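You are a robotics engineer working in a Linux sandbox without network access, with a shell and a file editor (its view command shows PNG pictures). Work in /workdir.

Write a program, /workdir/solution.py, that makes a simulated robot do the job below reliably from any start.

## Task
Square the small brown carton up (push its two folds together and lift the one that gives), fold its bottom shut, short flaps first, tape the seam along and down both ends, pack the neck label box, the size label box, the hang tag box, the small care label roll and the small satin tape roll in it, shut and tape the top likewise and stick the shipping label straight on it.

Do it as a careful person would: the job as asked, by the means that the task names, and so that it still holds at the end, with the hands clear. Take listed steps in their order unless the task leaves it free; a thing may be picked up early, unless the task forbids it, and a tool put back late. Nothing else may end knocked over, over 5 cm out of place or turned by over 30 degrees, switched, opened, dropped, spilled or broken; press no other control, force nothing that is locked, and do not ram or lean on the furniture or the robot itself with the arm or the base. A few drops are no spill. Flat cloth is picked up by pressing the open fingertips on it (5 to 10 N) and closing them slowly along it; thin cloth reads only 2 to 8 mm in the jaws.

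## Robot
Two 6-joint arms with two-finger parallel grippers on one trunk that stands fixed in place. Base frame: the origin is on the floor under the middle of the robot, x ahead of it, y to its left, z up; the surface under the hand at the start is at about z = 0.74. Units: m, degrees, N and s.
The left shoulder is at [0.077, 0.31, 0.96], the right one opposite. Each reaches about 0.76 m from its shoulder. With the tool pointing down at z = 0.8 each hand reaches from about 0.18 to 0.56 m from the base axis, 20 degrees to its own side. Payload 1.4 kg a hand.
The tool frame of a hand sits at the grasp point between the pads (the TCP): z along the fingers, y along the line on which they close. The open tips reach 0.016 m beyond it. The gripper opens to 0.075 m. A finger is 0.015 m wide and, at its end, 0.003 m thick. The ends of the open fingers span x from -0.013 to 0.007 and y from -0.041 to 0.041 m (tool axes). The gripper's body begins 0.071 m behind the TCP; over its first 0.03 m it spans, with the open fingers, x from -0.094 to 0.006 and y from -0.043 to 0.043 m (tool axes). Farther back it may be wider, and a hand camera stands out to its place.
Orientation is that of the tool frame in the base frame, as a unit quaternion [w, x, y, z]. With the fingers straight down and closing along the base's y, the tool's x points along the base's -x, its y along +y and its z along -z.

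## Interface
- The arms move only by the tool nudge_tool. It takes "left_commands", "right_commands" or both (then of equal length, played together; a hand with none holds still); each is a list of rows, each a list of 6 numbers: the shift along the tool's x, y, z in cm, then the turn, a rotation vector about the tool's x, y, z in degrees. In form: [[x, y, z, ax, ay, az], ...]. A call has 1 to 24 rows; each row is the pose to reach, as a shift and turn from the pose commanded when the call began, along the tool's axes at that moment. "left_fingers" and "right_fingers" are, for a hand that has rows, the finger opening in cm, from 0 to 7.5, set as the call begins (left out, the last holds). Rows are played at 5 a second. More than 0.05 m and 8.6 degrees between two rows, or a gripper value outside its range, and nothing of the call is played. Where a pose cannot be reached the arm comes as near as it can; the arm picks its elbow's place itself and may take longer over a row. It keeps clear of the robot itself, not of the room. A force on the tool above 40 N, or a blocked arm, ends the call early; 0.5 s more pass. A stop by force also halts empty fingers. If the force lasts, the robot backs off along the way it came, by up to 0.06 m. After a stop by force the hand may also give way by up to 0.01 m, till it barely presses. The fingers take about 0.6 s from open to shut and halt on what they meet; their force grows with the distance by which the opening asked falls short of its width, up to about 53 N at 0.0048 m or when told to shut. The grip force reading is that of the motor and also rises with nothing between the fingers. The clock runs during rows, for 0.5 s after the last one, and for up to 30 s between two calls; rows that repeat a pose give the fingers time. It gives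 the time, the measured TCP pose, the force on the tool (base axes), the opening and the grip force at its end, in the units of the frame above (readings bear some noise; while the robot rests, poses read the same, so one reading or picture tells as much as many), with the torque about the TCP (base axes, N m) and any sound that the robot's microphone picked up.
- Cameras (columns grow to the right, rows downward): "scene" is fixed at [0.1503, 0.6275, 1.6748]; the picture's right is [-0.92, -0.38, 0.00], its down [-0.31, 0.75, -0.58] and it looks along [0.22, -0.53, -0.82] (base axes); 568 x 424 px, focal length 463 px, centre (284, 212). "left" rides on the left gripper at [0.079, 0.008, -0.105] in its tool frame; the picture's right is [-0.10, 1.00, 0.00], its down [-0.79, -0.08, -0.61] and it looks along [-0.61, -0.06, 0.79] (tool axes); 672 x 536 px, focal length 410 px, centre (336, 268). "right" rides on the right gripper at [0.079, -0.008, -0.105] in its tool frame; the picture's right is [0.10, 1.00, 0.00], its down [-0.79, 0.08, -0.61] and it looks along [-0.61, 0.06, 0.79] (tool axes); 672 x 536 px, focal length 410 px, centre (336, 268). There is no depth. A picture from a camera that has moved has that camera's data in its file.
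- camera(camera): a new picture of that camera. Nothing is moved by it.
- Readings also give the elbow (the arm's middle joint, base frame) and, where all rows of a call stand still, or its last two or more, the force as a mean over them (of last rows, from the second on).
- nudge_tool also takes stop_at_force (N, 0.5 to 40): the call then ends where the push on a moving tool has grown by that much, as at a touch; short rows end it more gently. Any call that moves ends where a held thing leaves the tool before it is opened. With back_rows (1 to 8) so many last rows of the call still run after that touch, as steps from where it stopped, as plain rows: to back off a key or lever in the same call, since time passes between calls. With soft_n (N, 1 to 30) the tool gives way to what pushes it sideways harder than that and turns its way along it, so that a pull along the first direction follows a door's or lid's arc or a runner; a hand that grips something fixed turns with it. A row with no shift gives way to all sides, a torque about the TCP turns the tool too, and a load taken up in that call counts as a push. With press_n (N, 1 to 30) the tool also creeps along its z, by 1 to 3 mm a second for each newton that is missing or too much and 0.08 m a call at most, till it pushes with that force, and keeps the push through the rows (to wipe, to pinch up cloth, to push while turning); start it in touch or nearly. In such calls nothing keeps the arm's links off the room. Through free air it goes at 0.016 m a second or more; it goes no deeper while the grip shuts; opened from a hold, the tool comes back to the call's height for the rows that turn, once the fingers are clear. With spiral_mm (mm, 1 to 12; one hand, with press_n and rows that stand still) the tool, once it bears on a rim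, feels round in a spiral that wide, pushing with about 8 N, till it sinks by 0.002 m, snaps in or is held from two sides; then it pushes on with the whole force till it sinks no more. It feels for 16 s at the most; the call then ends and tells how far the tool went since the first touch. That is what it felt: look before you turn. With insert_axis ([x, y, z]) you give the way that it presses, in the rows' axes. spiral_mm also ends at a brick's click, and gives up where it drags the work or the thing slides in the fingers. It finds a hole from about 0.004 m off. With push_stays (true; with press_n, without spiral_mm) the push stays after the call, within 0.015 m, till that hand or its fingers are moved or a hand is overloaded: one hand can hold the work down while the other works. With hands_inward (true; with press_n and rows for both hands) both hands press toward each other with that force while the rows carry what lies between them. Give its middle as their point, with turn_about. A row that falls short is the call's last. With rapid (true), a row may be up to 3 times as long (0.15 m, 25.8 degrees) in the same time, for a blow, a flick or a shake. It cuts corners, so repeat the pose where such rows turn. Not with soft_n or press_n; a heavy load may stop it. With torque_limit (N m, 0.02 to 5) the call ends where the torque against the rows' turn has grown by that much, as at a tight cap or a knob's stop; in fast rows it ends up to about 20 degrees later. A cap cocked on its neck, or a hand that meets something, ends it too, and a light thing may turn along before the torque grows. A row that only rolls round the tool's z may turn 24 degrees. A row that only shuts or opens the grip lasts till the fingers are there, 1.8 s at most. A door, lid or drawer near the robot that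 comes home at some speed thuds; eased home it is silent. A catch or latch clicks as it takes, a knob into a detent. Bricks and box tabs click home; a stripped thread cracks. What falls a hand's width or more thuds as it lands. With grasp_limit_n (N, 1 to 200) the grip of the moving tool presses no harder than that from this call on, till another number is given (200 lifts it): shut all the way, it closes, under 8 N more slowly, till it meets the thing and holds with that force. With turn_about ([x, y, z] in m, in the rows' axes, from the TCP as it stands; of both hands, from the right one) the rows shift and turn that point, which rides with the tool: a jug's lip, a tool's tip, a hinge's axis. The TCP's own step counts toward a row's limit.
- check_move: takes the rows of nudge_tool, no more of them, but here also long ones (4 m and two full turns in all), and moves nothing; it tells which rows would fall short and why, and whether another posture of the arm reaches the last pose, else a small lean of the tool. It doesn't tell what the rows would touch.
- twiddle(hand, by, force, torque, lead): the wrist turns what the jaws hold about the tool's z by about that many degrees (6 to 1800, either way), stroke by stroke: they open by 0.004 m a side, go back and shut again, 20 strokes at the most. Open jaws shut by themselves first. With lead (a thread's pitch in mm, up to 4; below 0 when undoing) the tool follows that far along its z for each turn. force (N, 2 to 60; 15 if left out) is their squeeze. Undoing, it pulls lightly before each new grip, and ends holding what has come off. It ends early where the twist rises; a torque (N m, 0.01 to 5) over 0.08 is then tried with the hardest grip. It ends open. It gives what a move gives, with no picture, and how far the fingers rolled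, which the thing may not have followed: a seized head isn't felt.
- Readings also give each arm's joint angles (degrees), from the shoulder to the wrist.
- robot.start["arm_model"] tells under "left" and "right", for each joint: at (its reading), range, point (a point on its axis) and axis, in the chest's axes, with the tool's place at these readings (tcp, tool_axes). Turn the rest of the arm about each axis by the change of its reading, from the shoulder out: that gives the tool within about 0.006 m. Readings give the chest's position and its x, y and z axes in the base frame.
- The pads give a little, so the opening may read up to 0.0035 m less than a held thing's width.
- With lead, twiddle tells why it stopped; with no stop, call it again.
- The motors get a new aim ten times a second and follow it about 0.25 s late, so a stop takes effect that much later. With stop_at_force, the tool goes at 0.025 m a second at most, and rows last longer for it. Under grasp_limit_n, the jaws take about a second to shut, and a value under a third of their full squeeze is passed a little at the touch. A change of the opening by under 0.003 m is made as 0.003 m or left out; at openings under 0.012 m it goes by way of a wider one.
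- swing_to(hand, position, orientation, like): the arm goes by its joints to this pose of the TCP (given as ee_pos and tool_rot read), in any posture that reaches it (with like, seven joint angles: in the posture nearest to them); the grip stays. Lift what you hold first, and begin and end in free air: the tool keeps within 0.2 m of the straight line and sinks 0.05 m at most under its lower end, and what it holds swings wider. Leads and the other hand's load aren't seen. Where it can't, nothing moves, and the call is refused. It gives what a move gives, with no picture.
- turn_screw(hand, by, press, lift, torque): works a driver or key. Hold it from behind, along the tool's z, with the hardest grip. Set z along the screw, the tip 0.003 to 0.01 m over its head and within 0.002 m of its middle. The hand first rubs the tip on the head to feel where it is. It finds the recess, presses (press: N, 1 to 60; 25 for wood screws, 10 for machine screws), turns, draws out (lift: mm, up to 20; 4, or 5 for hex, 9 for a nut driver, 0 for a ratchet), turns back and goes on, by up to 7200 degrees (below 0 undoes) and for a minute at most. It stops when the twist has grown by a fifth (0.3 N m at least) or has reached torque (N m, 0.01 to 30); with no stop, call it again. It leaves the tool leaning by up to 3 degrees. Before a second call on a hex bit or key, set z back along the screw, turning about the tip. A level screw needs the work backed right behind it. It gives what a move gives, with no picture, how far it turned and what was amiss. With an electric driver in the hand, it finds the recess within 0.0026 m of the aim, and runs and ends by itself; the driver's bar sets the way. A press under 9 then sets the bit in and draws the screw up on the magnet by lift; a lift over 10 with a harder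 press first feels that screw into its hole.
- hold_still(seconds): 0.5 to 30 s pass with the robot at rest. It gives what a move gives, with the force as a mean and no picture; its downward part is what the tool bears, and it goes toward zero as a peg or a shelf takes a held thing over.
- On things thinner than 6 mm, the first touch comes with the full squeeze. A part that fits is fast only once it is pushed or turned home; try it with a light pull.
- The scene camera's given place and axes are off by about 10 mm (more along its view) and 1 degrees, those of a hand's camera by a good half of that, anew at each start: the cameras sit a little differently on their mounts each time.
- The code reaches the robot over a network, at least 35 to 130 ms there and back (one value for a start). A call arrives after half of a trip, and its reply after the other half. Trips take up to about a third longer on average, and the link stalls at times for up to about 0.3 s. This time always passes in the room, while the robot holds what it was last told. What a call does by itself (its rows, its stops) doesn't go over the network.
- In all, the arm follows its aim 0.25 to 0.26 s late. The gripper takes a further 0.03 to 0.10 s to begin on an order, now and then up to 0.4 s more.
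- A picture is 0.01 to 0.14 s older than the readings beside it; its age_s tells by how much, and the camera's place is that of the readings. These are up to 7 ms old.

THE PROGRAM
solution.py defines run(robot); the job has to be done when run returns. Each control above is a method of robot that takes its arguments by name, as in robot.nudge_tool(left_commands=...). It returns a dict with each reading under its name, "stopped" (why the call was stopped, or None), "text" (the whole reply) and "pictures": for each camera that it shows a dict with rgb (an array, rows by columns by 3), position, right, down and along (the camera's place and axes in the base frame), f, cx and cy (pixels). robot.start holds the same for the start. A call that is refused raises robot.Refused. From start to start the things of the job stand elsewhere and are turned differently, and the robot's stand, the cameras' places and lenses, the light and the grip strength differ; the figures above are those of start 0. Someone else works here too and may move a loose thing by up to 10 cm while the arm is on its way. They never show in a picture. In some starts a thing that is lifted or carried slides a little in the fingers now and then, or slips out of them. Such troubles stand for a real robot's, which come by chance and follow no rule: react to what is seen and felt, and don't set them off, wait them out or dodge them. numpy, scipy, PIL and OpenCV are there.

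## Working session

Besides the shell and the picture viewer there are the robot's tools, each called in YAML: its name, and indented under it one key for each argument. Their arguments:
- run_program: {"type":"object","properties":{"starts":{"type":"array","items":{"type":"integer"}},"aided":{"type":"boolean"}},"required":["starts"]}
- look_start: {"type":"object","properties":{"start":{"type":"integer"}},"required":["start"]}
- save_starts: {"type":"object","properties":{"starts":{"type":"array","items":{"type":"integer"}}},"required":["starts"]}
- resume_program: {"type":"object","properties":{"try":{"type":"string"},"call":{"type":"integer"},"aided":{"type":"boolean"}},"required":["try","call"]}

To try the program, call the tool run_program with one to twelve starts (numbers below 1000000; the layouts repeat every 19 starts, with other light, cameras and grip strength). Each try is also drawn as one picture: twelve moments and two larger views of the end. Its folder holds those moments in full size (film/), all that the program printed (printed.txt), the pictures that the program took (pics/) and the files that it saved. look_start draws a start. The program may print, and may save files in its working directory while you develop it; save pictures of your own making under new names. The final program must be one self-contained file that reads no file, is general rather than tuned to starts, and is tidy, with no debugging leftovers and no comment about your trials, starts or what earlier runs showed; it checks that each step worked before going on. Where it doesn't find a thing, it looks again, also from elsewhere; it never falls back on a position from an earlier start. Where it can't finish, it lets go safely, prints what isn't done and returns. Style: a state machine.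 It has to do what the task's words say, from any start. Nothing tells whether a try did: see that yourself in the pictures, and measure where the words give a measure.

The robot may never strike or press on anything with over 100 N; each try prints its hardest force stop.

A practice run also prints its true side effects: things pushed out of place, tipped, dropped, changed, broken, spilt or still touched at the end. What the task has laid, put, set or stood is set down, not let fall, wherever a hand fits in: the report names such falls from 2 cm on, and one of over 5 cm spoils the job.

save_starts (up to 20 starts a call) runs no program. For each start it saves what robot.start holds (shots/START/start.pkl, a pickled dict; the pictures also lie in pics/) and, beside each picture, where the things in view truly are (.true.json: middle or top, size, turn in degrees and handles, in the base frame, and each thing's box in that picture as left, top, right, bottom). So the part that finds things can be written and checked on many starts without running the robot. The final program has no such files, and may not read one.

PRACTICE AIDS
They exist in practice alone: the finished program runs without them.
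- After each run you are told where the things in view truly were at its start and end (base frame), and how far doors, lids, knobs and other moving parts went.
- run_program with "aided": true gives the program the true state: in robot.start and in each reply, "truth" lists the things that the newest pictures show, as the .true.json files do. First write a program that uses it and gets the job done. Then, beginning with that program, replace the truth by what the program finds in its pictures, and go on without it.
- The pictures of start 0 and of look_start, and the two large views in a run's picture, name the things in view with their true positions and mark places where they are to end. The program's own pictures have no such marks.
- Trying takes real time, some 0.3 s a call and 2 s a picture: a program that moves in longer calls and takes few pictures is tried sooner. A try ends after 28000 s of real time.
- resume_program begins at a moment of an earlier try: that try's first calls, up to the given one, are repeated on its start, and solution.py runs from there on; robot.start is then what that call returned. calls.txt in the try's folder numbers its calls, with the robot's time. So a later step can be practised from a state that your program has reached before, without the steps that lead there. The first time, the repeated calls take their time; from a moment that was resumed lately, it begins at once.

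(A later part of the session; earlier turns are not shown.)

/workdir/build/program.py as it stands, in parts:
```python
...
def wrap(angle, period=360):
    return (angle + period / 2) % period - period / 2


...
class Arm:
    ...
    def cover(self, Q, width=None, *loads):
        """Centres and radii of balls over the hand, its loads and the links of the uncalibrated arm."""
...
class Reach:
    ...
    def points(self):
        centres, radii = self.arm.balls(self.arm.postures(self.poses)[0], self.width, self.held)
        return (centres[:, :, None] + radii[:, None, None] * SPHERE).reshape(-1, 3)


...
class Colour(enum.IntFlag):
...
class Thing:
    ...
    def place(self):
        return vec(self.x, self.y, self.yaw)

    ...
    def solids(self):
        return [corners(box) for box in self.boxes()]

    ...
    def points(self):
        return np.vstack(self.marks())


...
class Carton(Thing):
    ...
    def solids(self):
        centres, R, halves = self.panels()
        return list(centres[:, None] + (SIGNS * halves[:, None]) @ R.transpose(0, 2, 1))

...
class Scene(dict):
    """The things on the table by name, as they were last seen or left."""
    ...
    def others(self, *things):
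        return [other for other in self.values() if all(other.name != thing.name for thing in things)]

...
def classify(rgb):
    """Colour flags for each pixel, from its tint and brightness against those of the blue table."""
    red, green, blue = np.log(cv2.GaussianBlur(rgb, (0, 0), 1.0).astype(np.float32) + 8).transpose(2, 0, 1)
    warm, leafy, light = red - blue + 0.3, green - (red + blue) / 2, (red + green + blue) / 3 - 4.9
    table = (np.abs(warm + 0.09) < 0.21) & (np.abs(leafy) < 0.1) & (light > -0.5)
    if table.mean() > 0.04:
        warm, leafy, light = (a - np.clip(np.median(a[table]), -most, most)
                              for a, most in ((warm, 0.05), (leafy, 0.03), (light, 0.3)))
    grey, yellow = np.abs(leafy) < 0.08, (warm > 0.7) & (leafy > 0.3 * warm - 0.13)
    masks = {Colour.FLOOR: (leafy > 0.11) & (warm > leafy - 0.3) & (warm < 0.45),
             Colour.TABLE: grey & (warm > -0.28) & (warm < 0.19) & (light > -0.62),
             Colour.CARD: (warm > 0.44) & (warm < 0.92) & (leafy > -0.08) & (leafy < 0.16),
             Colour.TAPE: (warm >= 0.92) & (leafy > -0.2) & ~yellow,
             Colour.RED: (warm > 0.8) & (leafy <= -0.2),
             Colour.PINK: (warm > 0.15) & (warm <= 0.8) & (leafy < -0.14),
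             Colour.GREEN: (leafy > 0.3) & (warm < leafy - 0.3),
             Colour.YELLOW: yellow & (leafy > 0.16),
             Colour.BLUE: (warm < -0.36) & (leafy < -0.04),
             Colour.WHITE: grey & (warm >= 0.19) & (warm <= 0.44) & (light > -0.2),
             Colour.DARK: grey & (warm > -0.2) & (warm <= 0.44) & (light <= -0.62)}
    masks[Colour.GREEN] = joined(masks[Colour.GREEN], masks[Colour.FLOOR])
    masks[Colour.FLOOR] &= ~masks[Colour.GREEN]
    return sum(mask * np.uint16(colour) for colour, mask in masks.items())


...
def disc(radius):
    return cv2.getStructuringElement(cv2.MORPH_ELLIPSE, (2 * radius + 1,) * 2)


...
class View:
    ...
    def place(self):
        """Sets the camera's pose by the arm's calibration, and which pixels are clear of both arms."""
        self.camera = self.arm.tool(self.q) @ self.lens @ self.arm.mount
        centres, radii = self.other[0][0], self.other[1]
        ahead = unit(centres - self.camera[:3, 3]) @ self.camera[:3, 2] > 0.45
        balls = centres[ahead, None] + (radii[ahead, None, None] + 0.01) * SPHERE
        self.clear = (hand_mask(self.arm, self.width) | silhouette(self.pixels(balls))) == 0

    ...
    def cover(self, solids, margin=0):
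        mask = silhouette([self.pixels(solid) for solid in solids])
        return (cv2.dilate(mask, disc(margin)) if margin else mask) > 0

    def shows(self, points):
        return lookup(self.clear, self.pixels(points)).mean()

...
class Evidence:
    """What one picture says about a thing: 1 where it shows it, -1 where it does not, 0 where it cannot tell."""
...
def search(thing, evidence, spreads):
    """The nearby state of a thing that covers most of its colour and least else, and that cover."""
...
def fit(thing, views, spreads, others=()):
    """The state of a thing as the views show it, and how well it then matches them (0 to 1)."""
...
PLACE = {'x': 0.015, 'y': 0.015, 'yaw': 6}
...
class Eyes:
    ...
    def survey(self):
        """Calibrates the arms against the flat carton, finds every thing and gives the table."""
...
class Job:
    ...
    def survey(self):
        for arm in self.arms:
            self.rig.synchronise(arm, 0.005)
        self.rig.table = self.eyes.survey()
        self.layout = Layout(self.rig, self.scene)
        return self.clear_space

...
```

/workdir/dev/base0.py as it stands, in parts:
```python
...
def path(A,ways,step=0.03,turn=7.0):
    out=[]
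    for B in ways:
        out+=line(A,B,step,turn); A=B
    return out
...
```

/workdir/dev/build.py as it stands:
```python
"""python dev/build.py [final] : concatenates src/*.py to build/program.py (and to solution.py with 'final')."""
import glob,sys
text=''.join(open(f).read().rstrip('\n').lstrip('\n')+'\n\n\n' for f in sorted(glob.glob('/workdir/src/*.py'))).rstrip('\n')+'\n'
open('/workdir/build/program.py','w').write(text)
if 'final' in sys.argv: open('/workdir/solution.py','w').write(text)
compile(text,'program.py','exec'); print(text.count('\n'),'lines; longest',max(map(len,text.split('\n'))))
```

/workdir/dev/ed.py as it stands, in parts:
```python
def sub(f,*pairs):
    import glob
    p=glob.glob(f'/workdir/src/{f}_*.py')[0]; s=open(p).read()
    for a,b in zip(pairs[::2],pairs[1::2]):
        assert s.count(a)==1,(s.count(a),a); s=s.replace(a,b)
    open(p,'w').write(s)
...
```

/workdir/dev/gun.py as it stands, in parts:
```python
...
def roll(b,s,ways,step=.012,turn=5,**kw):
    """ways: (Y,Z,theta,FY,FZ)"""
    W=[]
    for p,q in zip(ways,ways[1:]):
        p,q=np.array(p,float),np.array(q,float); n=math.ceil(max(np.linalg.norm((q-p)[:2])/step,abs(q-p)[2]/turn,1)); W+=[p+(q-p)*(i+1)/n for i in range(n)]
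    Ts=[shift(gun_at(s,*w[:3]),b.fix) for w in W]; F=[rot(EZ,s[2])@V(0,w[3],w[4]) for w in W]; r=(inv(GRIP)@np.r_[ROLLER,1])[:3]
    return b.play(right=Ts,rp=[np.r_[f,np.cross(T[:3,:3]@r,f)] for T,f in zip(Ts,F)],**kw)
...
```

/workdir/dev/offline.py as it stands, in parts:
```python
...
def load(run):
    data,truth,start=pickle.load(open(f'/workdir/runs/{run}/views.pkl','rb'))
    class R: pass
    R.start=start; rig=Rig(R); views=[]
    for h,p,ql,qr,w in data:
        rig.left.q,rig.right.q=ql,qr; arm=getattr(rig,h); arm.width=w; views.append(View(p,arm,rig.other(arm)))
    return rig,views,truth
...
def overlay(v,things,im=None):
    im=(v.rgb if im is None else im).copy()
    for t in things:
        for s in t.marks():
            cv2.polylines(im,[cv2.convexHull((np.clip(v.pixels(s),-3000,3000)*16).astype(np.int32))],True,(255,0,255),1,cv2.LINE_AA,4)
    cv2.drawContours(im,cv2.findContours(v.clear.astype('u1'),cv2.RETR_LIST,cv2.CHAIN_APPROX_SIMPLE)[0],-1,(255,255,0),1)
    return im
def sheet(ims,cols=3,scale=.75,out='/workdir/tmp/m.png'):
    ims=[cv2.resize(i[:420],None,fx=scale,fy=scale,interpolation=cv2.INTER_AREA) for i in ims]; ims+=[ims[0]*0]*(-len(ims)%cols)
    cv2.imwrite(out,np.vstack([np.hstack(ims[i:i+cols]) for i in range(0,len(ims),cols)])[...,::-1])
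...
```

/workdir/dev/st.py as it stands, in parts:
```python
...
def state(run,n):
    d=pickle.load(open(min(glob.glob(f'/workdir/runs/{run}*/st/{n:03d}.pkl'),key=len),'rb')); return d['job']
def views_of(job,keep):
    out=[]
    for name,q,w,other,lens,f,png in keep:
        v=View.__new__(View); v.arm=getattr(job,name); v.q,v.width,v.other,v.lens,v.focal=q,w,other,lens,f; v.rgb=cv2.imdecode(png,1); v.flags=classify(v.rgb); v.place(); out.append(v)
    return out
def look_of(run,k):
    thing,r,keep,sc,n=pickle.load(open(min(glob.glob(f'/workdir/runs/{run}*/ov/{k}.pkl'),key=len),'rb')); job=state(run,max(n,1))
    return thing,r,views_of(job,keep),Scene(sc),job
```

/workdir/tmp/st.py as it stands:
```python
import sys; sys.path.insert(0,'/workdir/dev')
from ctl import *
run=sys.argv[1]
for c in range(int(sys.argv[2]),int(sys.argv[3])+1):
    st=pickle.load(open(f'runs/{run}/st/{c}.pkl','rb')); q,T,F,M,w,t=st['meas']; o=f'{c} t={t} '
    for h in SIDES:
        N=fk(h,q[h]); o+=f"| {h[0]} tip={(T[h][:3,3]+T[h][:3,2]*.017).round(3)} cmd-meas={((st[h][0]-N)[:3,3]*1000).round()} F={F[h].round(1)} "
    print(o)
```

```bash
cd /workdir && cat -n src/g_fitting.py | sed -n 1,150p; cat dev/offline.py | head -60; cat dev/ed.py
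```

```text
     1	
     2	
     3	# -------------------------------------------------------------------------------- fitting models to pictures
     4	
     5	def filled(mask):
     6	    """Each patch of a mask grown to its hull, so that print and labels on a thing count as part of it."""
     7	    mask = cv2.morphologyEx(mask.astype(np.uint8), cv2.MORPH_OPEN, disc(1))
     8	    for contour in cv2.findContours(cv2.dilate(mask, disc(2)), cv2.RETR_EXTERNAL, cv2.CHAIN_APPROX_SIMPLE)[0]:
     9	        patch = cv2.drawContours(np.zeros_like(mask), [contour], 0, 1, -1) & mask
    10	        cv2.fillConvexPoly(mask, cv2.convexHull(cv2.findNonZero(patch)), 1)
    11	    return mask > 0
    12	
    13	
    14	def closed(mask):
    15	    """A mask with its holes and narrow gaps filled."""
    16	    mask = cv2.morphologyEx(mask.astype(np.uint8), cv2.MORPH_CLOSE, disc(4))
    17	    cv2.drawContours(mask, cv2.findContours(mask, cv2.RETR_EXTERNAL, cv2.CHAIN_APPROX_SIMPLE)[0], -1, 1, -1)
    18	    return cv2.morphologyEx(mask, cv2.MORPH_OPEN, disc(2)) > 0
    19	
    20	
    21	class Evidence:
    22	    """What one picture says about a thing: 1 where it shows it, -1 where it does not, 0 where it cannot tell."""
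    23	
    24	    def __init__(self, view, thing, others=()):
    25	        self.view = view
    26	        hiding = [solid for other in others if not isinstance(other, thing.supports) for solid in other.solids()]
    27	        unknown = ~view.clear | view.cover(hiding, 3)
    28	        wanted = view.has(thing.colour) & ~unknown
    29	        if isinstance(thing, Label):
    30	            wanted = closed(wanted)
    31	        else:
    32	            unknown |= view.has(Colour.DARK)
    33	        if isinstance(thing, (Good, Board)):
    34	            wanted = filled(wanted)
    35	        self.score = np.where(wanted, 1, np.where(unknown, 0, -1)).astype(np.int8)
    36	        self.coarse = cv2.resize(self.score.astype(np.float32), None, fx=0.5, fy=0.5, interpolation=cv2.INTER_AREA)
    37	
    38	    def amount(self, point, radius):
    39	        """How many pixels show the colour near a point."""
    40	        return (self.view.cover([point + radius * SPHERE]) & (self.score > 0)).sum()
    41	
    42	    def overlap(self, solids):
    43	        mask = silhouette([self.view.pixels(solid) for solid in solids], 0.5)
    44	        return cv2.mean(self.coarse, mask)[0] * cv2.countNonZero(mask)
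    45	
    46	    def edges(self, solids, camera, reach):
    47	        """Samples of the model's outline that the picture could show, and the nearest edge to each."""
    48	        pixels = [project(camera, self.view.focal, solid) for solid in solids]
    49	        flat, samples, first = np.vstack(pixels), [], 0
    50	        for own in pixels:
    51	            hull = cv2.convexHull(own.astype(np.float32), returnPoints=False).ravel() + first
    52	            for i, j in zip(hull, np.roll(hull, -1)):
    53	                count = int(min(math.dist(flat[i], flat[j]), 900) / 6 + 0.7)
    54	                samples += [(i, j, (k + 0.5) / count) for k in range(count)]
    55	            first += len(own)
    56	        i, j, t = np.reshape(samples, (-1, 3)).T
    57	        i, j, t = i.astype(int), j.astype(int), t[:, None]
    58	        way = flat[j] - flat[i]
    59	        at, normal = flat[i] + way * t, unit(way[:, ::-1] * (1, -1))
    60	        outer = lookup(silhouette(pixels), at[:, None] + normal[:, None] * vec(2, 4)[:, None]).max(1) == 0
    61	        offsets = np.arange(-reach - 4, reach + 5)
    62	        profile = lookup(self.score, at[:, None] + normal[:, None] * offsets[:, None]).astype(int)
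    63	        windows = np.lib.stride_tricks.sliding_window_view(profile, 9, axis=1)
    64	        step = windows @ (0, 1, 1, 1, 0, -1, -1, -1, -1)
    65	        best = np.argmax(np.where(step >= 5, step - 0.2 * np.abs(offsets[4:-4]), -99), axis=1)
    66	        found = outer & (step.max(1) >= 5)
    67	        testable = outer & (found | np.all(profile[:, reach:reach + 9:4] != 0, axis=1))
    68	        near = at[found] + normal[found] * offsets[4:-4][best[found], None]
    69	        return Edges(i[found], j[found], t[found], normal[found], self.sharpened(near, normal[found]), testable.sum())
    70	
    71	    def sharpened(self, pixels, normals):
    72	        """Moves each point along its normal to where the colour is halfway between inside and outside."""
    73	        if not len(pixels):
    74	            return pixels
    75	        places = (pixels[:, None] + normals[:, None] * np.linspace(-3.5, 3.5, 15)[:, None]).astype(np.float32)
    76	        colours = cv2.remap(self.view.rgb, places[..., 0], places[..., 1], cv2.INTER_LINEAR).astype(float)
    77	        colours -= 0.8 * colours.mean(2, keepdims=True)
    78	        inside, outside = colours[:, :3].mean(1, keepdims=True), colours[:, -3:].mean(1, keepdims=True)
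    79	        share = ((colours - outside) * (inside - outside)).sum(2) / (((inside - outside) ** 2).sum(2) + 1)
    80	        return pixels + normals * (np.clip(share, 0, 1).sum(1, keepdims=True) / 2 - 3.75)
    81	
    82	
    83	@dataclass
    84	class Edges:
    85	    """Edge points of a picture, each tied to a place between two corners of the model."""
    86	    first: np.ndarray
    87	    second: np.ndarray
    88	    share: np.ndarray
    89	    normals: np.ndarray
    90	    pixels: np.ndarray
    91	    testable: int
    92	
    93	    def misses(self, corner_pixels):
    94	        a, b = corner_pixels[self.first], corner_pixels[self.second]
    95	        return ((a + (b - a) * self.share - self.pixels) * self.normals).sum(1)
    96	
    97	
    98	STAGES = ((18, 7.0), (9, 3.5), (5, 2.0), (3, 1.2))
    99	
   100	
   101	def adjust(misses, x, scale):
   102	    """Robust least squares for unknowns whose prior is zero with unit spread; also what the data tell of them."""
   103	    for _ in range(3):
   104	        r = misses(x)
   105	        J = np.column_stack([(misses(x + 1e-3 * e) - r) / 1e-3 for e in np.eye(len(x))])
   106	        weights = 1 / ((1 + (r / scale) ** 2) * scale) ** 2
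   107	        information = J.T @ (J * weights[:, None])
   108	        x = x - np.linalg.solve(information + np.eye(len(x)), J.T @ (weights * r) + x)
   109	    return x, information
   110	
   111	
   112	def varied(thing, spreads, x):
   113	    return replace(thing, **{key: getattr(thing, key) + spread * float(v)
   114	                             for (key, spread), v in zip(spreads.items(), x)})
   115	
   116	
   117	def search(thing, evidence, spreads):
   118	    """The nearby state of a thing that covers most of its colour and least else, and that cover."""
   119	    def cost(x):
   120	        solids = varied(thing, spreads, x).marks()
   121	        return -sum(item.overlap(solids) for item in evidence) / size + 0.01 * x @ x
   122	
   123	    size = 1 + sum(item.view.cover(thing.marks()).sum() for item in evidence) / 4
   124	    count = len(spreads)
   125	    simplex = np.vstack([np.zeros(count), np.eye(count)]) - 0.3
   126	    result = minimize(cost, simplex[0], method='Nelder-Mead',
   127	                      options={'initial_simplex': simplex, 'xatol': 0.04, 'fatol': 0.004, 'maxfev': 50 * count})
   128	    return varied(thing, spreads, result.x), -result.fun * size
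   129	
   130	
   131	def refine(thing, evidence, spreads, start=None):
   132	    """Fits a thing's outline to the edges; also the share of the outline that then lies on an edge."""
   133	    def misses(x):
   134	        points = varied(thing, spreads, x).points()
   135	        slips = 1.5 * x[len(spreads):].reshape(-1, 2)
   136	        return np.concatenate([found.misses(item.view.pixels(points) + slip)
   137	                               for item, found, slip in zip(evidence, edges, slips)])
   138	
   139	    x = np.r_[[(getattr(start or thing, key) - getattr(thing, key)) / spread for key, spread in spreads.items()],
   140	              np.zeros(2 * len(evidence))]
   141	    for reach, scale in STAGES:
   142	        solids = varied(thing, spreads, x).marks()
   143	        edges = [item.edges(solids, item.view.camera, reach + 2) for item in evidence]
   144	        x = adjust(misses, x, scale)[0]
   145	    ranges = [math.dist(item.view.camera[:3, 3], thing.at(0, 0, 0)) for item in evidence]
   146	    tolerance = np.repeat(np.maximum(2, 0.7 / np.array(ranges)), [len(found.first) for found in edges])
   147	    matched = (np.abs(misses(x)) < tolerance).sum()
   148	    return varied(thing, spreads, x), matched / (8 + sum(found.testable for found in edges))
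   149	
   150	
import sys,pickle,time; sys.path.insert(0,'/workdir/build')
import program
from program import *
np.set_printoptions(suppress=True,precision=2,linewidth=220)
def load(run):
    data,truth,start=pickle.load(open(f'/workdir/runs/{run}/views.pkl','rb'))
    class R: pass
    R.start=start; rig=Rig(R); views=[]
    for h,p,ql,qr,w in data:
        rig.left.q,rig.right.q=ql,qr; arm=getattr(rig,h); arm.width=w; views.append(View(p,arm,rig.other(arm)))
    return rig,views,truth
PAL={Colour.FLOOR:(0,90,0),Colour.TABLE:(90,120,170),Colour.CARD:(150,100,40),Colour.TAPE:(255,140,0),Colour.RED:(255,0,0),Colour.PINK:(255,120,220),Colour.GREEN:(0,220,0),Colour.YELLOW:(255,255,0),Colour.BLUE:(0,0,255),Colour.WHITE:(255,255,255),Colour.DARK:(40,40,40)}
def classes(v):
    im=np.full_like(v.rgb,(0,90,80))
    for c,col in PAL.items(): im[(v.flags&int(c))>0]=col
    im[~v.clear]//=3; return im
def overlay(v,things,im=None):
    im=(v.rgb if im is None else im).copy()
    for t in things:
        for s in t.marks():
            cv2.polylines(im,[cv2.convexHull((np.clip(v.pixels(s),-3000,3000)*16).astype(np.int32))],True,(255,0,255),1,cv2.LINE_AA,4)
    cv2.drawContours(im,cv2.findContours(v.clear.astype('u1'),cv2.RETR_LIST,cv2.CHAIN_APPROX_SIMPLE)[0],-1,(255,255,0),1)
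    return im
def sheet(ims,cols=3,scale=.75,out='/workdir/tmp/m.png'):
    ims=[cv2.resize(i[:420],None,fx=scale,fy=scale,interpolation=cv2.INTER_AREA) for i in ims]; ims+=[ims[0]*0]*(-len(ims)%cols)
    cv2.imwrite(out,np.vstack([np.hstack(ims[i:i+cols]) for i in range(0,len(ims),cols)])[...,::-1])
def rough(views):
    p,area=max((b for v in views for b in v.blobs(v.has(Colour.CARD),TABLE)),key=lambda b:b[1])
    ev=[Evidence(v,Carton(0,0,0)) for v in views]
    return max((search(Carton(*(p+rot_z(y)@EY*.075)[:2],y),ev,dict(x=.04,y=.04,yaw=15)) for y in (-50,-25,0,25,50)),key=lambda r:r[1])[0]
def calibrated(k):
    rig,views,truth=load(f'060_start{k}'); arms,c=pickle.load(open(f'/workdir/tmp/cal{k}.pkl','rb'))
    for a,b in zip(rig.arms,arms): a.offset,a.base,a.mount,a.calibrated=b.offset,b.base,b.mount,True
    for v in views: v.place()
    return rig,views,truth,c
def sub(f,*pairs):
    import glob
    p=glob.glob(f'/workdir/src/{f}_*.py')[0]; s=open(p).read()
    for a,b in zip(pairs[::2],pairs[1::2]):
        assert s.count(a)==1,(s.count(a),a); s=s.replace(a,b)
    open(p,'w').write(s)
def between(f,a,b,new):
    import glob
    p=glob.glob(f'/workdir/src/{f}_*.py')[0]; s=open(p).read(); assert s.count(a)==1,(s.count(a),a)
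    i=s.index(a); j=s.index(b,i+1) if b else len(s); open(p,'w').write(s[:i]+new+s[j:])
```

```bash
cd /workdir && cat > tmp/t1.py <<'E'
import sys; sys.path.insert(0,'/workdir/dev')
from offline import *
fl=[classify(cv2.imread(f'runs/089_start9/pics/{n}_right.png')[...,::-1].copy()) for n in (229,231,235,243)]
G=int(Colour.RED|Colour.TAPE)
for a in fl[1:]:
    s=[np.count_nonzero(np.roll(a,k,0)&fl[0]&G) for k in range(-40,121,8)]
    print(np.array(s)//1000, np.arange(-40,121,8)[np.argmax(s)])
E
python tmp/t1.py; grep -n "shipping label" runs/080_start3/log.txt | cut -c1-200 | head -40
```

```text
[20 23 27 31 36 41 44 47 50 52 54 56 58 59 60 58 55 50 45 40 35] 72
[18 21 24 27 32 36 38 41 43 46 48 51 53 54 55 55 53 49 44 40 36] 72
[17 20 23 27 31 35 37 40 42 45 47 50 52 53 55 54 52 49 44 40 36] 72
26: 52    79     find q0.83 shipping label (576,-347) -0.1 | err (1,3) z815 0 tilt 0 [ov2]
479:510   948     fit q0.40 shipping label (578,-345) 0.2 | err (-2,1) z815 -0 tilt 0 [ov73]
480:510   948     find q0.00 shipping label (576,-347) -0.1 | err (1,3) z815 0 tilt 0 [ov74]
482:512   950     fit q0.42 shipping label (578,-345) 0.2 | err (-2,1) z815 -0 tilt 0 [ov75]
483:512   950     find q0.00 shipping label (576,-347) -0.1 | err (1,3) z815 0 tilt 0 [ov76]
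485:514   952     find q0.57 shipping label (578,-344) 0.3 | err (-1,-0) z815 -0 tilt 0 [ov77]
487:516   954     find q0.00 shipping label (576,-347) -0.1 | err (1,3) z815 0 tilt 0 [ov78]
489:518   957     find q0.65 shipping label (559,-327) -89.6 | err (18,-17) z815 90 tilt 0 [ov79]
491:520   959     find q0.13 shipping label (568,-373) -19.5 | err (9,29) z815 20 tilt 0 [ov80]
493:522   962     find q0.00 shipping label (576,-347) -0.1 | err (1,3) z815 0 tilt 0 [ov81]
495:524   964     find q0.00 shipping label (576,-347) -0.1 | err (1,3) z815 0 tilt 0 [ov82]
497:526   968     find q0.68 shipping label (577,-341) -0.3 | err (-1,-3) z815 0 tilt 0 [ov83]
499:528   971     find q0.00 shipping label (576,-347) -0.1 | err (1,3) z815 0 tilt 0 [ov84]
501:530   974     find q0.00 shipping label (576,-347) -0.1 | err (1,3) z815 0 tilt 0 [ov85]
503:532   978     find q0.00 shipping label (576,-347) -0.1 | err (1,3) z815 0 tilt 0 [ov86]
505:534   982     find q0.00 shipping label (576,-347) -0.1 | err (1,3) z815 0 tilt 0 [ov87]
507:536   985     find q0.00 shipping label (576,-347) -0.1 | err (1,3) z815 0 tilt 0 [ov88]
509:538   988     find q0.00 shipping label (576,-347) -0.1 | err (1,3) z815 0 tilt 0 [ov89]
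511:540   992     find q0.00 shipping label (576,-347) -0.1 | err (1,3) z815 0 tilt 0 [ov90]
513:543   999     find q0.24 shipping label (861,773) 0.8 | err (-284,-1117) z815 -1 tilt 0 [ov91]
515:545  1001     find q0.00 shipping label (576,-347) -0.1 | err (1,3) z815 0 tilt 0 [ov92]
516:545  1001 PRINT stick_label: the shipping label was not found
524:552  1010     fit q0.00 shipping label (452,9) 134.8 | err (125,-353) z815 45 tilt 0 [ov94]
525:552  1010     find q0.52 shipping label (719,-142) -38.8 | err (-142,-202) z815 39 tilt 0 [ov95]
527:554  1013     fit q0.00 shipping label (452,9) 134.8 | err (125,-353) z815 45 tilt 0 [ov96]
528:554  1013     find q0.38 shipping label (716,-140) -38.7 | err (-139,-204) z815 39 tilt 0 [ov97]
530:556  1017     fit q0.91 shipping label (578,-345) 0.0 | err (-1,1) z815 0 tilt 0 [ov98]
534:559  1022     fit q0.91 shipping label (578,-343) 0.2 | err (-1,-1) z815 0 tilt 0 [ov99]
562:587  1076     fit q0.90 shipping label (454,11) 135.8 | err (-1,-1) z845 -1 tilt 0 [ov101]
```

```bash
cd /workdir && cat dev/ov.py dev/st.py; sed -n 150,175p src/g_fitting.py; grep -h "shipping label" runs/07[2-9]*/log.txt runs/080*/log.txt | grep -c " fit \| find "; grep "shipping label" runs/07[6-9]*/log.txt runs/080*/log.txt | grep " fit \| find " | awk '{print $1,$(NF)}' FS=' ' | head -3
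```

```text
import sys; sys.path.insert(0,'/workdir/dev')
from st import *
ims=[]
for a in sys.argv[1:]:
    run,k=a.split(':'); run=run.replace('_','_start')
    thing,r,views,sc,job=look_of(run,k)
    for v in views[:2]: ims+=[overlay(v,[r[0]]),overlay(v,[],classes(v))]
sheet(ims,4,.6)
import sys; sys.path.insert(0,'/workdir/dev')
from offline import *
import glob
def state(run,n):
    d=pickle.load(open(min(glob.glob(f'/workdir/runs/{run}*/st/{n:03d}.pkl'),key=len),'rb')); return d['job']
def views_of(job,keep):
    out=[]
    for name,q,w,other,lens,f,png in keep:
        v=View.__new__(View); v.arm=getattr(job,name); v.q,v.width,v.other,v.lens,v.focal=q,w,other,lens,f; v.rgb=cv2.imdecode(png,1); v.flags=classify(v.rgb); v.place(); out.append(v)
    return out
def look_of(run,k):
    thing,r,keep,sc,n=pickle.load(open(min(glob.glob(f'/workdir/runs/{run}*/ov/{k}.pkl'),key=len),'rb')); job=state(run,max(n,1))
    return thing,r,views_of(job,keep),Scene(sc),job

def fit(thing, views, spreads, others=()):
    """The state of a thing as the views show it, and how well it then matches them (0 to 1)."""
    def matters(other, view):
        nearer = math.dist(other.at(0, 0, 0), view.camera[:3, 3]) < math.dist(thing.at(0, 0, 0), view.camera[:3, 3])
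        return nearer or (other.colour | other.other_colours) & thing.colour

    evidence = [Evidence(view, thing, [other for other in others if matters(other, view)]) for view in views]
    return refine(thing, evidence, spreads, search(thing, evidence, spreads)[0])


# --------------------------------------------------------------------------------------------- calibration

ARM_SPREADS = np.r_[1, 1, 1.5, 3.5, 3.5, 3.5, [0.01] * 3, [0.6] * 3, [0.006] * 3, [0.7] * 3]
SIGHTING_SPREADS = vec(0.03, 0.03, 0.03, 6, 6, 6)
SIGHTING_NOISE = vec(0.0006, 0.0006, 0.0006, 0.12, 0.12, 0.12)
TIP_CORNER = vec(0.005, 0.0025, 0.017)


def nudge(x):
    return pose(turned(x[3:6]), x[:3])


def sighting(view, carton, roughly):
    """The camera's pose in the frame of the flat carton, with the weights of its six errors, or None."""
    evidence = Evidence(view, carton)
127
runs/076_start1/log.txt: [ov2]
runs/076_start10/log.txt: [ov2]
runs/076_start12/log.txt: [ov2]
```

```bash
cd /workdir && cat > tmp/lab.py <<'E'
import sys,re; sys.path.insert(0,'/workdir/dev')
from st import *
items=[]
for f in sorted(glob.glob('runs/0[67][0-9]_*/log.txt')+glob.glob('runs/080*/log.txt')):
    if f<'runs/069': continue
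    for l in open(f):
        m=re.search(r' fit q([\d.]+) shipping label.*\[ov(\d+)\]',l)
        if m: items.append((f.split('/')[1],int(m[2]),float(m[1]),l.split('|')[1].strip()))
for i in items: print(i)
pickle.dump(items,open('tmp/lab.pkl','wb'))
E
python tmp/lab.py; python dev/ov.py 080_3:73 080_3:75 080_3:78 080_3:84
```

```text
('069_start11', 22, 0.79, 'err (1,4) z815 0 tilt 0 [ov22]')
('069_start11', 23, 0.0, 'err (3,2) z845 -1 tilt 0 [ov23]')
('069_start11', 25, 0.0, 'err (3,2) z845 -1 tilt 0 [ov25]')
('077_start13', 51, 0.0, 'err (-9,2) z815 -0 tilt 0 [ov51]')
('077_start13', 53, 0.67, 'err (-12,2) z815 -0 tilt 0 [ov53]')
('077_start13', 55, 0.9, 'err (-9,1) z845 1 tilt 0 [ov55]')
('077_start2', 45, 0.0, 'err (-3,2) z815 0 tilt 0 [ov45]')
('077_start2', 47, 0.0, 'err (-3,2) z815 0 tilt 0 [ov47]')
('077_start2', 63, 0.0, 'err (264,-266) z815 57 tilt 0 [ov63]')
('077_start2', 65, 0.0, 'err (264,-266) z815 57 tilt 0 [ov65]')
('077_start2', 67, 0.78, 'err (-3,-1) z815 -0 tilt 0 [ov67]')
('077_start2', 68, 0.78, 'err (-3,-1) z815 -0 tilt 0 [ov68]')
('077_start2', 70, 0.9, 'err (-2,2) z845 -0 tilt 0 [ov70]')
('080_start11', 53, 0.9, 'err (0,3) z815 -0 tilt 0 [ov53]')
('080_start11', 55, 0.9, 'err (-1,3) z845 0 tilt 0 [ov55]')
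('080_start3', 73, 0.4, 'err (-2,1) z815 -0 tilt 0 [ov73]')
('080_start3', 75, 0.42, 'err (-2,1) z815 -0 tilt 0 [ov75]')
('080_start3', 94, 0.0, 'err (125,-353) z815 45 tilt 0 [ov94]')
('080_start3', 96, 0.0, 'err (125,-353) z815 45 tilt 0 [ov96]')
('080_start3', 98, 0.91, 'err (-1,1) z815 0 tilt 0 [ov98]')
('080_start3', 99, 0.91, 'err (-1,-1) z815 0 tilt 0 [ov99]')
('080_start3', 101, 0.9, 'err (-1,-1) z845 -1 tilt 0 [ov101]')
('080_start5', 57, 0.9, 'err (-4,1) z815 -0 tilt 0 [ov57]')
('080_start5', 59, 0.9, 'err (-2,1) z845 -1 tilt 0 [ov59]')
```

View /workdir/tmp/m.png

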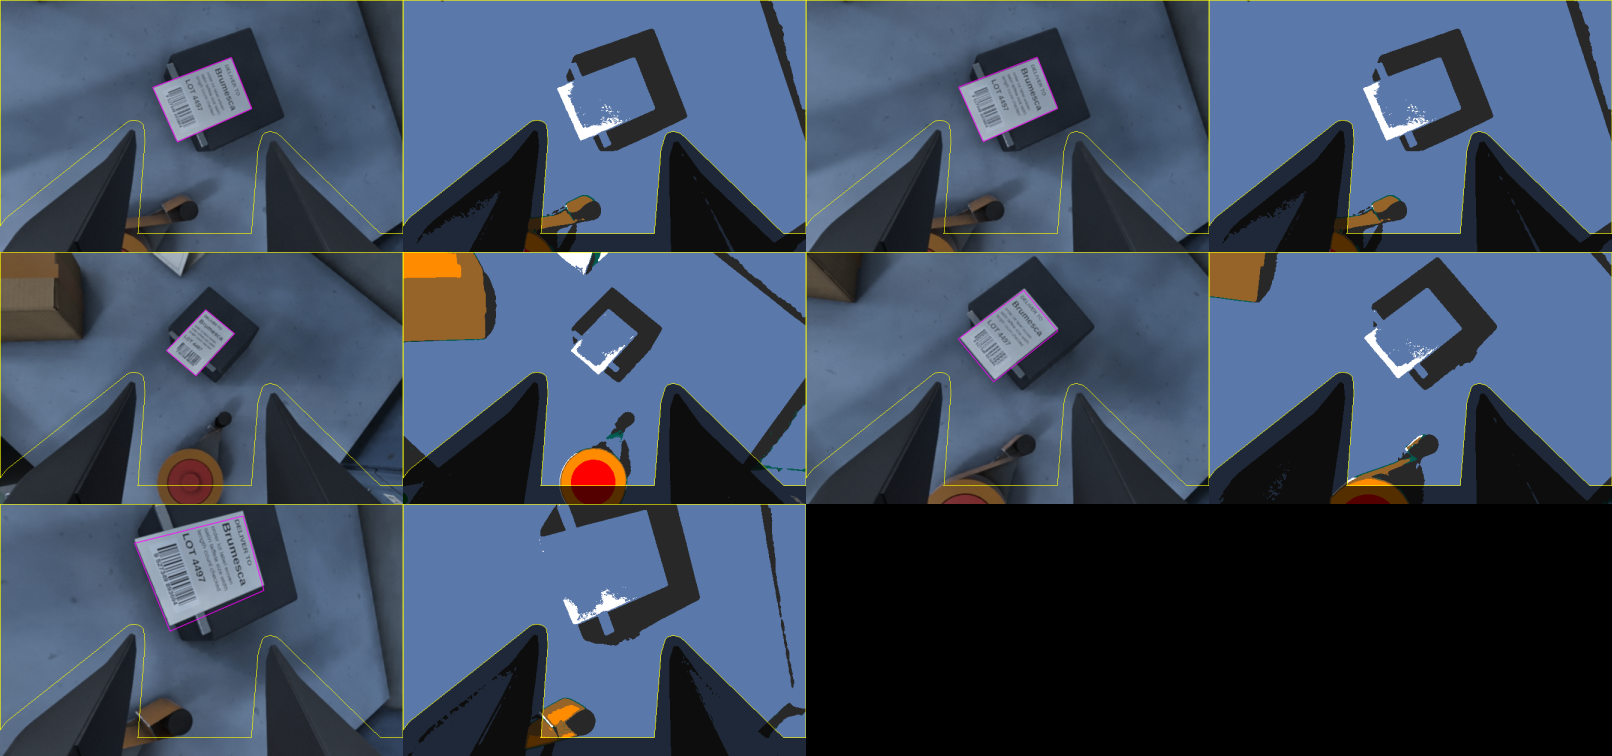

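```bash
cd /workdir && cat > tmp/lab2.py <<'E'
import sys,re; sys.path.insert(0,'/workdir/dev')
from st import *
import os
data=[]
for d in sorted(glob.glob('runs/07[2-9]_*')+glob.glob('runs/080_*')):
    if not os.path.exists(d+'/st/001.pkl') or not os.path.exists(d+'/survey.pkl'): continue
    run=d.split('/')[1]
    try: job=state(run,1)
    except Exception as e: continue
    lab=job.scene.get('shipping label')
    if not lab: continue
    keep=pickle.load(open(d+'/survey.pkl','rb'))
    for v in views_of(job,keep):
        if v.shows(lab.points())>.9: data.append((run,'s',v,lab,job.scene))
    for l in open(d+'/log.txt'):
        m=re.search(r' (fit|find) q([\d.]+) shipping label.*\[ov(\d+)\]',l)
        if m and os.path.exists(f'{d}/ov/{m[3]}.pkl'):
            thing,r,views,sc,j=look_of(run,m[3])
            L=thing if thing.z>TABLE+.09 and r[1]>.7 else lab
            if L is thing: L=r[0]
            v=views[-1]
            if v.shows(L.points())>.9: data.append((run,m[3],v,L,sc))
print(len(data))
for _,_,v,_,_ in data: v.arm=None
pickle.dump(data,open('tmp/labviews.pkl','wb'))
E
time python tmp/lab2.py
cat > tmp/lab3.py <<'E'
import sys,re; sys.path.insert(0,'/workdir/dev')
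from st import *
data=pickle.load(open('tmp/labviews.pkl','rb'))
rows=[]
for run,k,v,L,sc in data:
    red, green, blue = np.log(cv2.GaussianBlur(v.rgb, (0, 0), 1.0).astype(np.float32) + 8).transpose(2, 0, 1)
    warm, leafy, light = red - blue + 0.3, green - (red + blue) / 2, (red + green + blue) / 3 - 4.9
    table = (np.abs(warm + 0.09) < 0.21) & (np.abs(leafy) < 0.1) & (light > -0.5)
    m=cv2.erode(v.cover(L.solids()).astype('u1'),disc(3))>0
    paper=m&(light>np.percentile(light[m],40))
    ring=v.cover(L.solids(),60)&~v.cover(L.solids(),8)&v.clear&((v.flags&int(Colour.TABLE))>0)
    g=lambda a,m: np.median(a[m]) if m.any() else np.nan
    rows.append((g(warm,paper),g(light,paper),g(warm,ring),g(light,ring),g(warm,table),g(light,table),np.mean(v.flags[paper]&int(Colour.WHITE)>0)))
    if rows[-1][-1]<.9 : print(run,k,np.array(rows[-1]))
rows=np.array(rows); print(np.nanpercentile(rows,[0,5,50,95,100],axis=0))
print(np.nanpercentile(np.c_[rows[:,0]-rows[:,2],rows[:,1]-rows[:,3],rows[:,0]-rows[:,4],rows[:,1]-rows[:,5]],[0,5,50,95,100],axis=0))
E
python tmp/lab3.py
```

```text
176
072_start9 s [ 0.24  0.07  0.02 -0.31  0.05 -0.12  0.61]
076_start10 s [ 0.06  0.25 -0.18 -0.22 -0.17 -0.26  0.  ]
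076_start10 s [ 0.07  0.47 -0.06 -0.3  -0.14 -0.1   0.  ]
077_start13 51 [ 0.24  0.15  0.03 -0.12  0.04  0.1   0.75]
077_start13 52 [ 0.24  0.15  0.03 -0.12  0.04  0.1   0.75]
077_start8 s [ 0.18  0.41  0.05 -0.14  0.06 -0.06  0.  ]
080_start10 s [ 0.06  0.25 -0.18 -0.23 -0.17 -0.26  0.  ]
080_start10 s [ 0.07  0.29 -0.05 -0.45 -0.12 -0.15  0.  ]
080_start11 s [ 0.15  0.23 -0.06 -0.09 -0.06 -0.09  0.7 ]
080_start11 s [ 0.15  0.19 -0.05 -0.33 -0.05 -0.29  0.77]
080_start11 s [ 0.15  0.25 -0.07 -0.11 -0.04 -0.06  0.53]
080_start11 53 [ 0.2   0.33 -0.03 -0.2  -0.01 -0.03  0.85]
080_start3 s [ 0.15  0.35 -0.12 -0.21 -0.09 -0.13  0.78]
080_start3 s [ 0.13  0.24 -0.11 -0.35 -0.09 -0.3   0.34]
080_start3 73 [ 0.13  0.21 -0.1  -0.29 -0.1  -0.21  0.3 ]
080_start3 74 [ 0.13  0.21 -0.1  -0.29 -0.1  -0.21  0.3 ]
080_start3 75 [ 0.13  0.21 -0.1  -0.35 -0.09 -0.24  0.29]
080_start3 76 [ 0.13  0.21 -0.1  -0.35 -0.09 -0.24  0.29]
080_start3 77 [ 0.16  0.34 -0.1  -0.32 -0.1  -0.26  0.83]
080_start3 78 [ 0.13  0.22 -0.09 -0.26 -0.1  -0.21  0.25]
080_start3 82 [ 0.12  0.26 -0.11 -0.19 -0.09 -0.13  0.25]
080_start3 84 [ 0.11  0.26 -0.1  -0.35 -0.1  -0.19  0.12]
080_start7 3 [ 0.16  0.29 -0.06 -0.25 -0.03 -0.16  0.51]
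080_start9 s [ 0.24  0.06  0.02 -0.31  0.05 -0.12  0.59]
[[ 0.06 -0.11 -0.18 -0.65 -0.17 -0.34  0.  ]
 [ 0.13  0.14 -0.11 -0.46 -0.1  -0.26  0.29]
 [ 0.24  0.35 -0.01 -0.22  0.01 -0.08  1.  ]
 [ 0.31  0.54  0.09  0.03  0.09  0.14  1.  ]
 [ 0.37  0.63  0.17  0.21  0.11  0.22  1.  ]]
[[0.11 0.21 0.12 0.05]
 [0.18 0.35 0.2  0.19]
 [0.24 0.58 0.23 0.42]
 [0.27 0.74 0.26 0.6 ]
 [0.28 0.92 0.27 0.74]]
real	0m15.644s
user	0m14.161s
sys	0m2.117s
```

```bash
cd /workdir && cat > tmp/lab4.py <<'E'
import sys,re; sys.path.insert(0,'/workdir/dev')
from st import *
data=pickle.load(open('tmp/labviews.pkl','rb'))
pre=[]
for run,k,v,L,sc in data:
    red, green, blue = np.log(cv2.GaussianBlur(v.rgb, (0, 0), 1.0).astype(np.float32) + 8).transpose(2, 0, 1)
    warm, leafy, light = red - blue + 0.3, green - (red + blue) / 2, (red + green + blue) / 3 - 4.9
    table = (np.abs(warm + 0.09) < 0.21) & (np.abs(leafy) < 0.1) & (light > -0.5)
    m=cv2.erode(v.cover(L.solids()).astype('u1'),disc(3))>0
    paper=m&(light>np.percentile(light[m],40))
    ring=v.cover(L.solids(),25)&~v.cover(L.solids(),6)&v.clear&((v.flags&int(Colour.TABLE))>0)
    far=v.clear&((v.flags&int(Colour.TABLE))>0)&~v.cover(L.solids(),6)
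    if table.mean()<.04 or ring.sum()<50: continue
    w,l=warm-np.median(warm[table]),light-np.median(light[table])
    pre.append((run,k,[(w[x][::7],l[x][::7]) for x in (paper,ring,far)]))
print(len(pre))
for a in (0,.15,.25,.4,.6):
    lo=np.array([np.percentile(p[0][0]+a*p[0][1],15) for _,_,p in pre]); hi=np.array([np.percentile(p[1][0]+a*p[1][1],85) for _,_,p in pre]); fa=np.array([np.percentile(p[2][0]+a*p[2][1],95) for _,_,p in pre])
    print(a,'label',np.percentile(lo,[0,2,5,20,50]),'ring',np.percentile(hi,[50,80,95,98,100]),'far',np.percentile(fa,[50,80,95,100]))
E
python tmp/lab4.py
```

```text
176
0 label [0.11 0.18 0.19 0.21 0.22] ring [0.01 0.11 0.14 0.14 0.15] far [0.14 0.16 0.18 0.26]
0.15 label [0.18 0.2  0.23 0.26 0.28] ring [0.   0.06 0.09 0.1  0.13] far [0.11 0.13 0.15 0.35]
0.25 label [0.19 0.22 0.24 0.29 0.32] ring [-0.    0.04  0.08  0.1   0.14] far [0.09 0.12 0.15 0.41]
0.4 label [0.19 0.24 0.28 0.34 0.37] ring [-0.02  0.03  0.08  0.12  0.18] far [0.1  0.13 0.19 0.5 ]
0.6 label [0.2  0.26 0.31 0.4  0.45] ring [-0.03  0.03  0.11  0.15  0.24] far [0.13 0.18 0.25 0.63]
```

```bash
cd /workdir && cp build/program.py tmp/program_old.py && python - <<'E'
import sys; sys.path.insert(0,'dev')
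from ed import *
sub('f','''    if table.mean() > 0.04:
''','''    pale = warm + light / 4
    if table.mean() > 0.04:
        pale -= np.median(pale[table])
''','''grey & (warm >= 0.19) & (warm <= 0.44) & (light > -0.2)''','''grey & (pale > 0.17) & (warm <= 0.44) & (light > -0.2)''')
E
python dev/build.py; cat > tmp/lab5.py <<'E'
import sys,re; sys.path.insert(0,'/workdir/dev'); sys.path.insert(0,'/workdir/tmp')
from st import *
import program_old
data=pickle.load(open('tmp/labviews.pkl','rb'))
res=[]
for run,k,v,L,sc in data:
    r=[]
    for cl in (program_old.classify,classify):
        v.flags=cl(v.rgb)
        f,q=fit(L,[v],PLACE,Scene(sc).others(L)); r+=[q,1000*math.dist(f.place[:2],L.place[:2]),abs(wrap(f.yaw-L.yaw))]
    res.append(r)
    if r[3]<.7 or r[3]<r[0]-.08: print(run,k,np.array(r))
res=np.array(res); print(np.percentile(res,[2,10,25,50,90,100],axis=0))
E
time python tmp/lab5.py
```

```text
2734 lines; longest 119Traceback (most recent call last):
  File "/workdir/tmp/lab5.py", line 2, in <module>
    from st import *
  File "/workdir/tmp/st.py", line 3, in <module>
    run=sys.argv[1]
        ~~~~~~~~^^^
IndexError: list index out of range

real	0m0.271s
user	0m0.419s
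sys	0m0.040s
```

```bash
cd /workdir && mkdir -p old && mv tmp/program_old.py old/ && mv tmp/st.py tmp/st_old.py && sed -i "s#/workdir/tmp')#/workdir/old')#" tmp/lab5.py && time python tmp/lab5.py
```

```text
072_start1 s [0.59 4.74 0.94 0.59 4.73 0.95]
072_start9 s [0.   0.   0.   0.38 3.35 0.49]
072_start9 s [0. 0. 0. 0. 0. 0.]
072_start9 s [0. 0. 0. 0. 0. 0.]
072_start9 s [0.53 5.59 0.79 0.53 5.59 0.79]
076_start14 s [0.74 7.88 0.19 0.68 7.89 0.08]
076_start2 s [0.74 8.96 1.31 0.68 8.68 1.36]
076_start2 s [0.68 8.7  0.58 0.68 8.7  0.61]
077_start1 s [0.59 5.92 0.78 0.59 5.83 0.8 ]
077_start2 s [0.68 8.83 1.11 0.68 8.85 1.13]
077_start2 s [0.68 9.17 0.44 0.68 9.06 0.45]
077_start8 s [0.65 3.49 0.77 0.65 3.49 0.77]
077_start8 s [0.   0.   0.   0.61 1.46 0.03]
077_start8 s [0.64 2.07 0.85 0.62 2.35 0.78]
080_start0 s [0.67 5.92 0.8  0.67 5.94 0.81]
080_start11 s [0.62 4.04 1.79 0.68 3.83 0.93]
080_start3 s [0.67 8.97 0.96 0.67 8.95 1.  ]
080_start5 s [0.67 0.54 0.68 0.67 0.48 0.73]
080_start5 s [0.7  3.54 0.17 0.69 3.69 0.33]
080_start9 s [0.72 0.53 1.   0.69 0.7  0.82]
[[ 0.    0.    0.    0.56  0.01  0.  ]
 [ 0.5   0.54  0.02  0.69  0.88  0.04]
 [ 0.71  1.66  0.13  0.74  1.69  0.13]
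 [ 0.77  3.04  0.32  0.8   3.06  0.33]
 [ 0.87  6.49  0.97  0.89  6.24  1.04]
 [ 0.93 26.59  1.79  0.93 10.52  1.55]]
real	0m9.249s
user	0m9.374s
sys	0m0.495s
```

```bash
cd /workdir && cat > tmp/lab6.py <<'E'
import sys,re; sys.path.insert(0,'/workdir/dev')
from st import *
data=pickle.load(open('tmp/labviews.pkl','rb'))
ims=[]
for run,k,v,L,sc in data:
    v.flags=classify(v.rgb)
    f,q=fit(L,[v],PLACE,Scene(sc).others(L))
    if q<.6:
        e=Evidence(v,L,Scene(sc).others(L)); ims+=[overlay(v,[f]),np.repeat(((e.score+1)*127).astype('u1')[...,None],3,2)]
sheet(ims,4,.55)
E
python tmp/lab6.py
```

```text
(no output)
```

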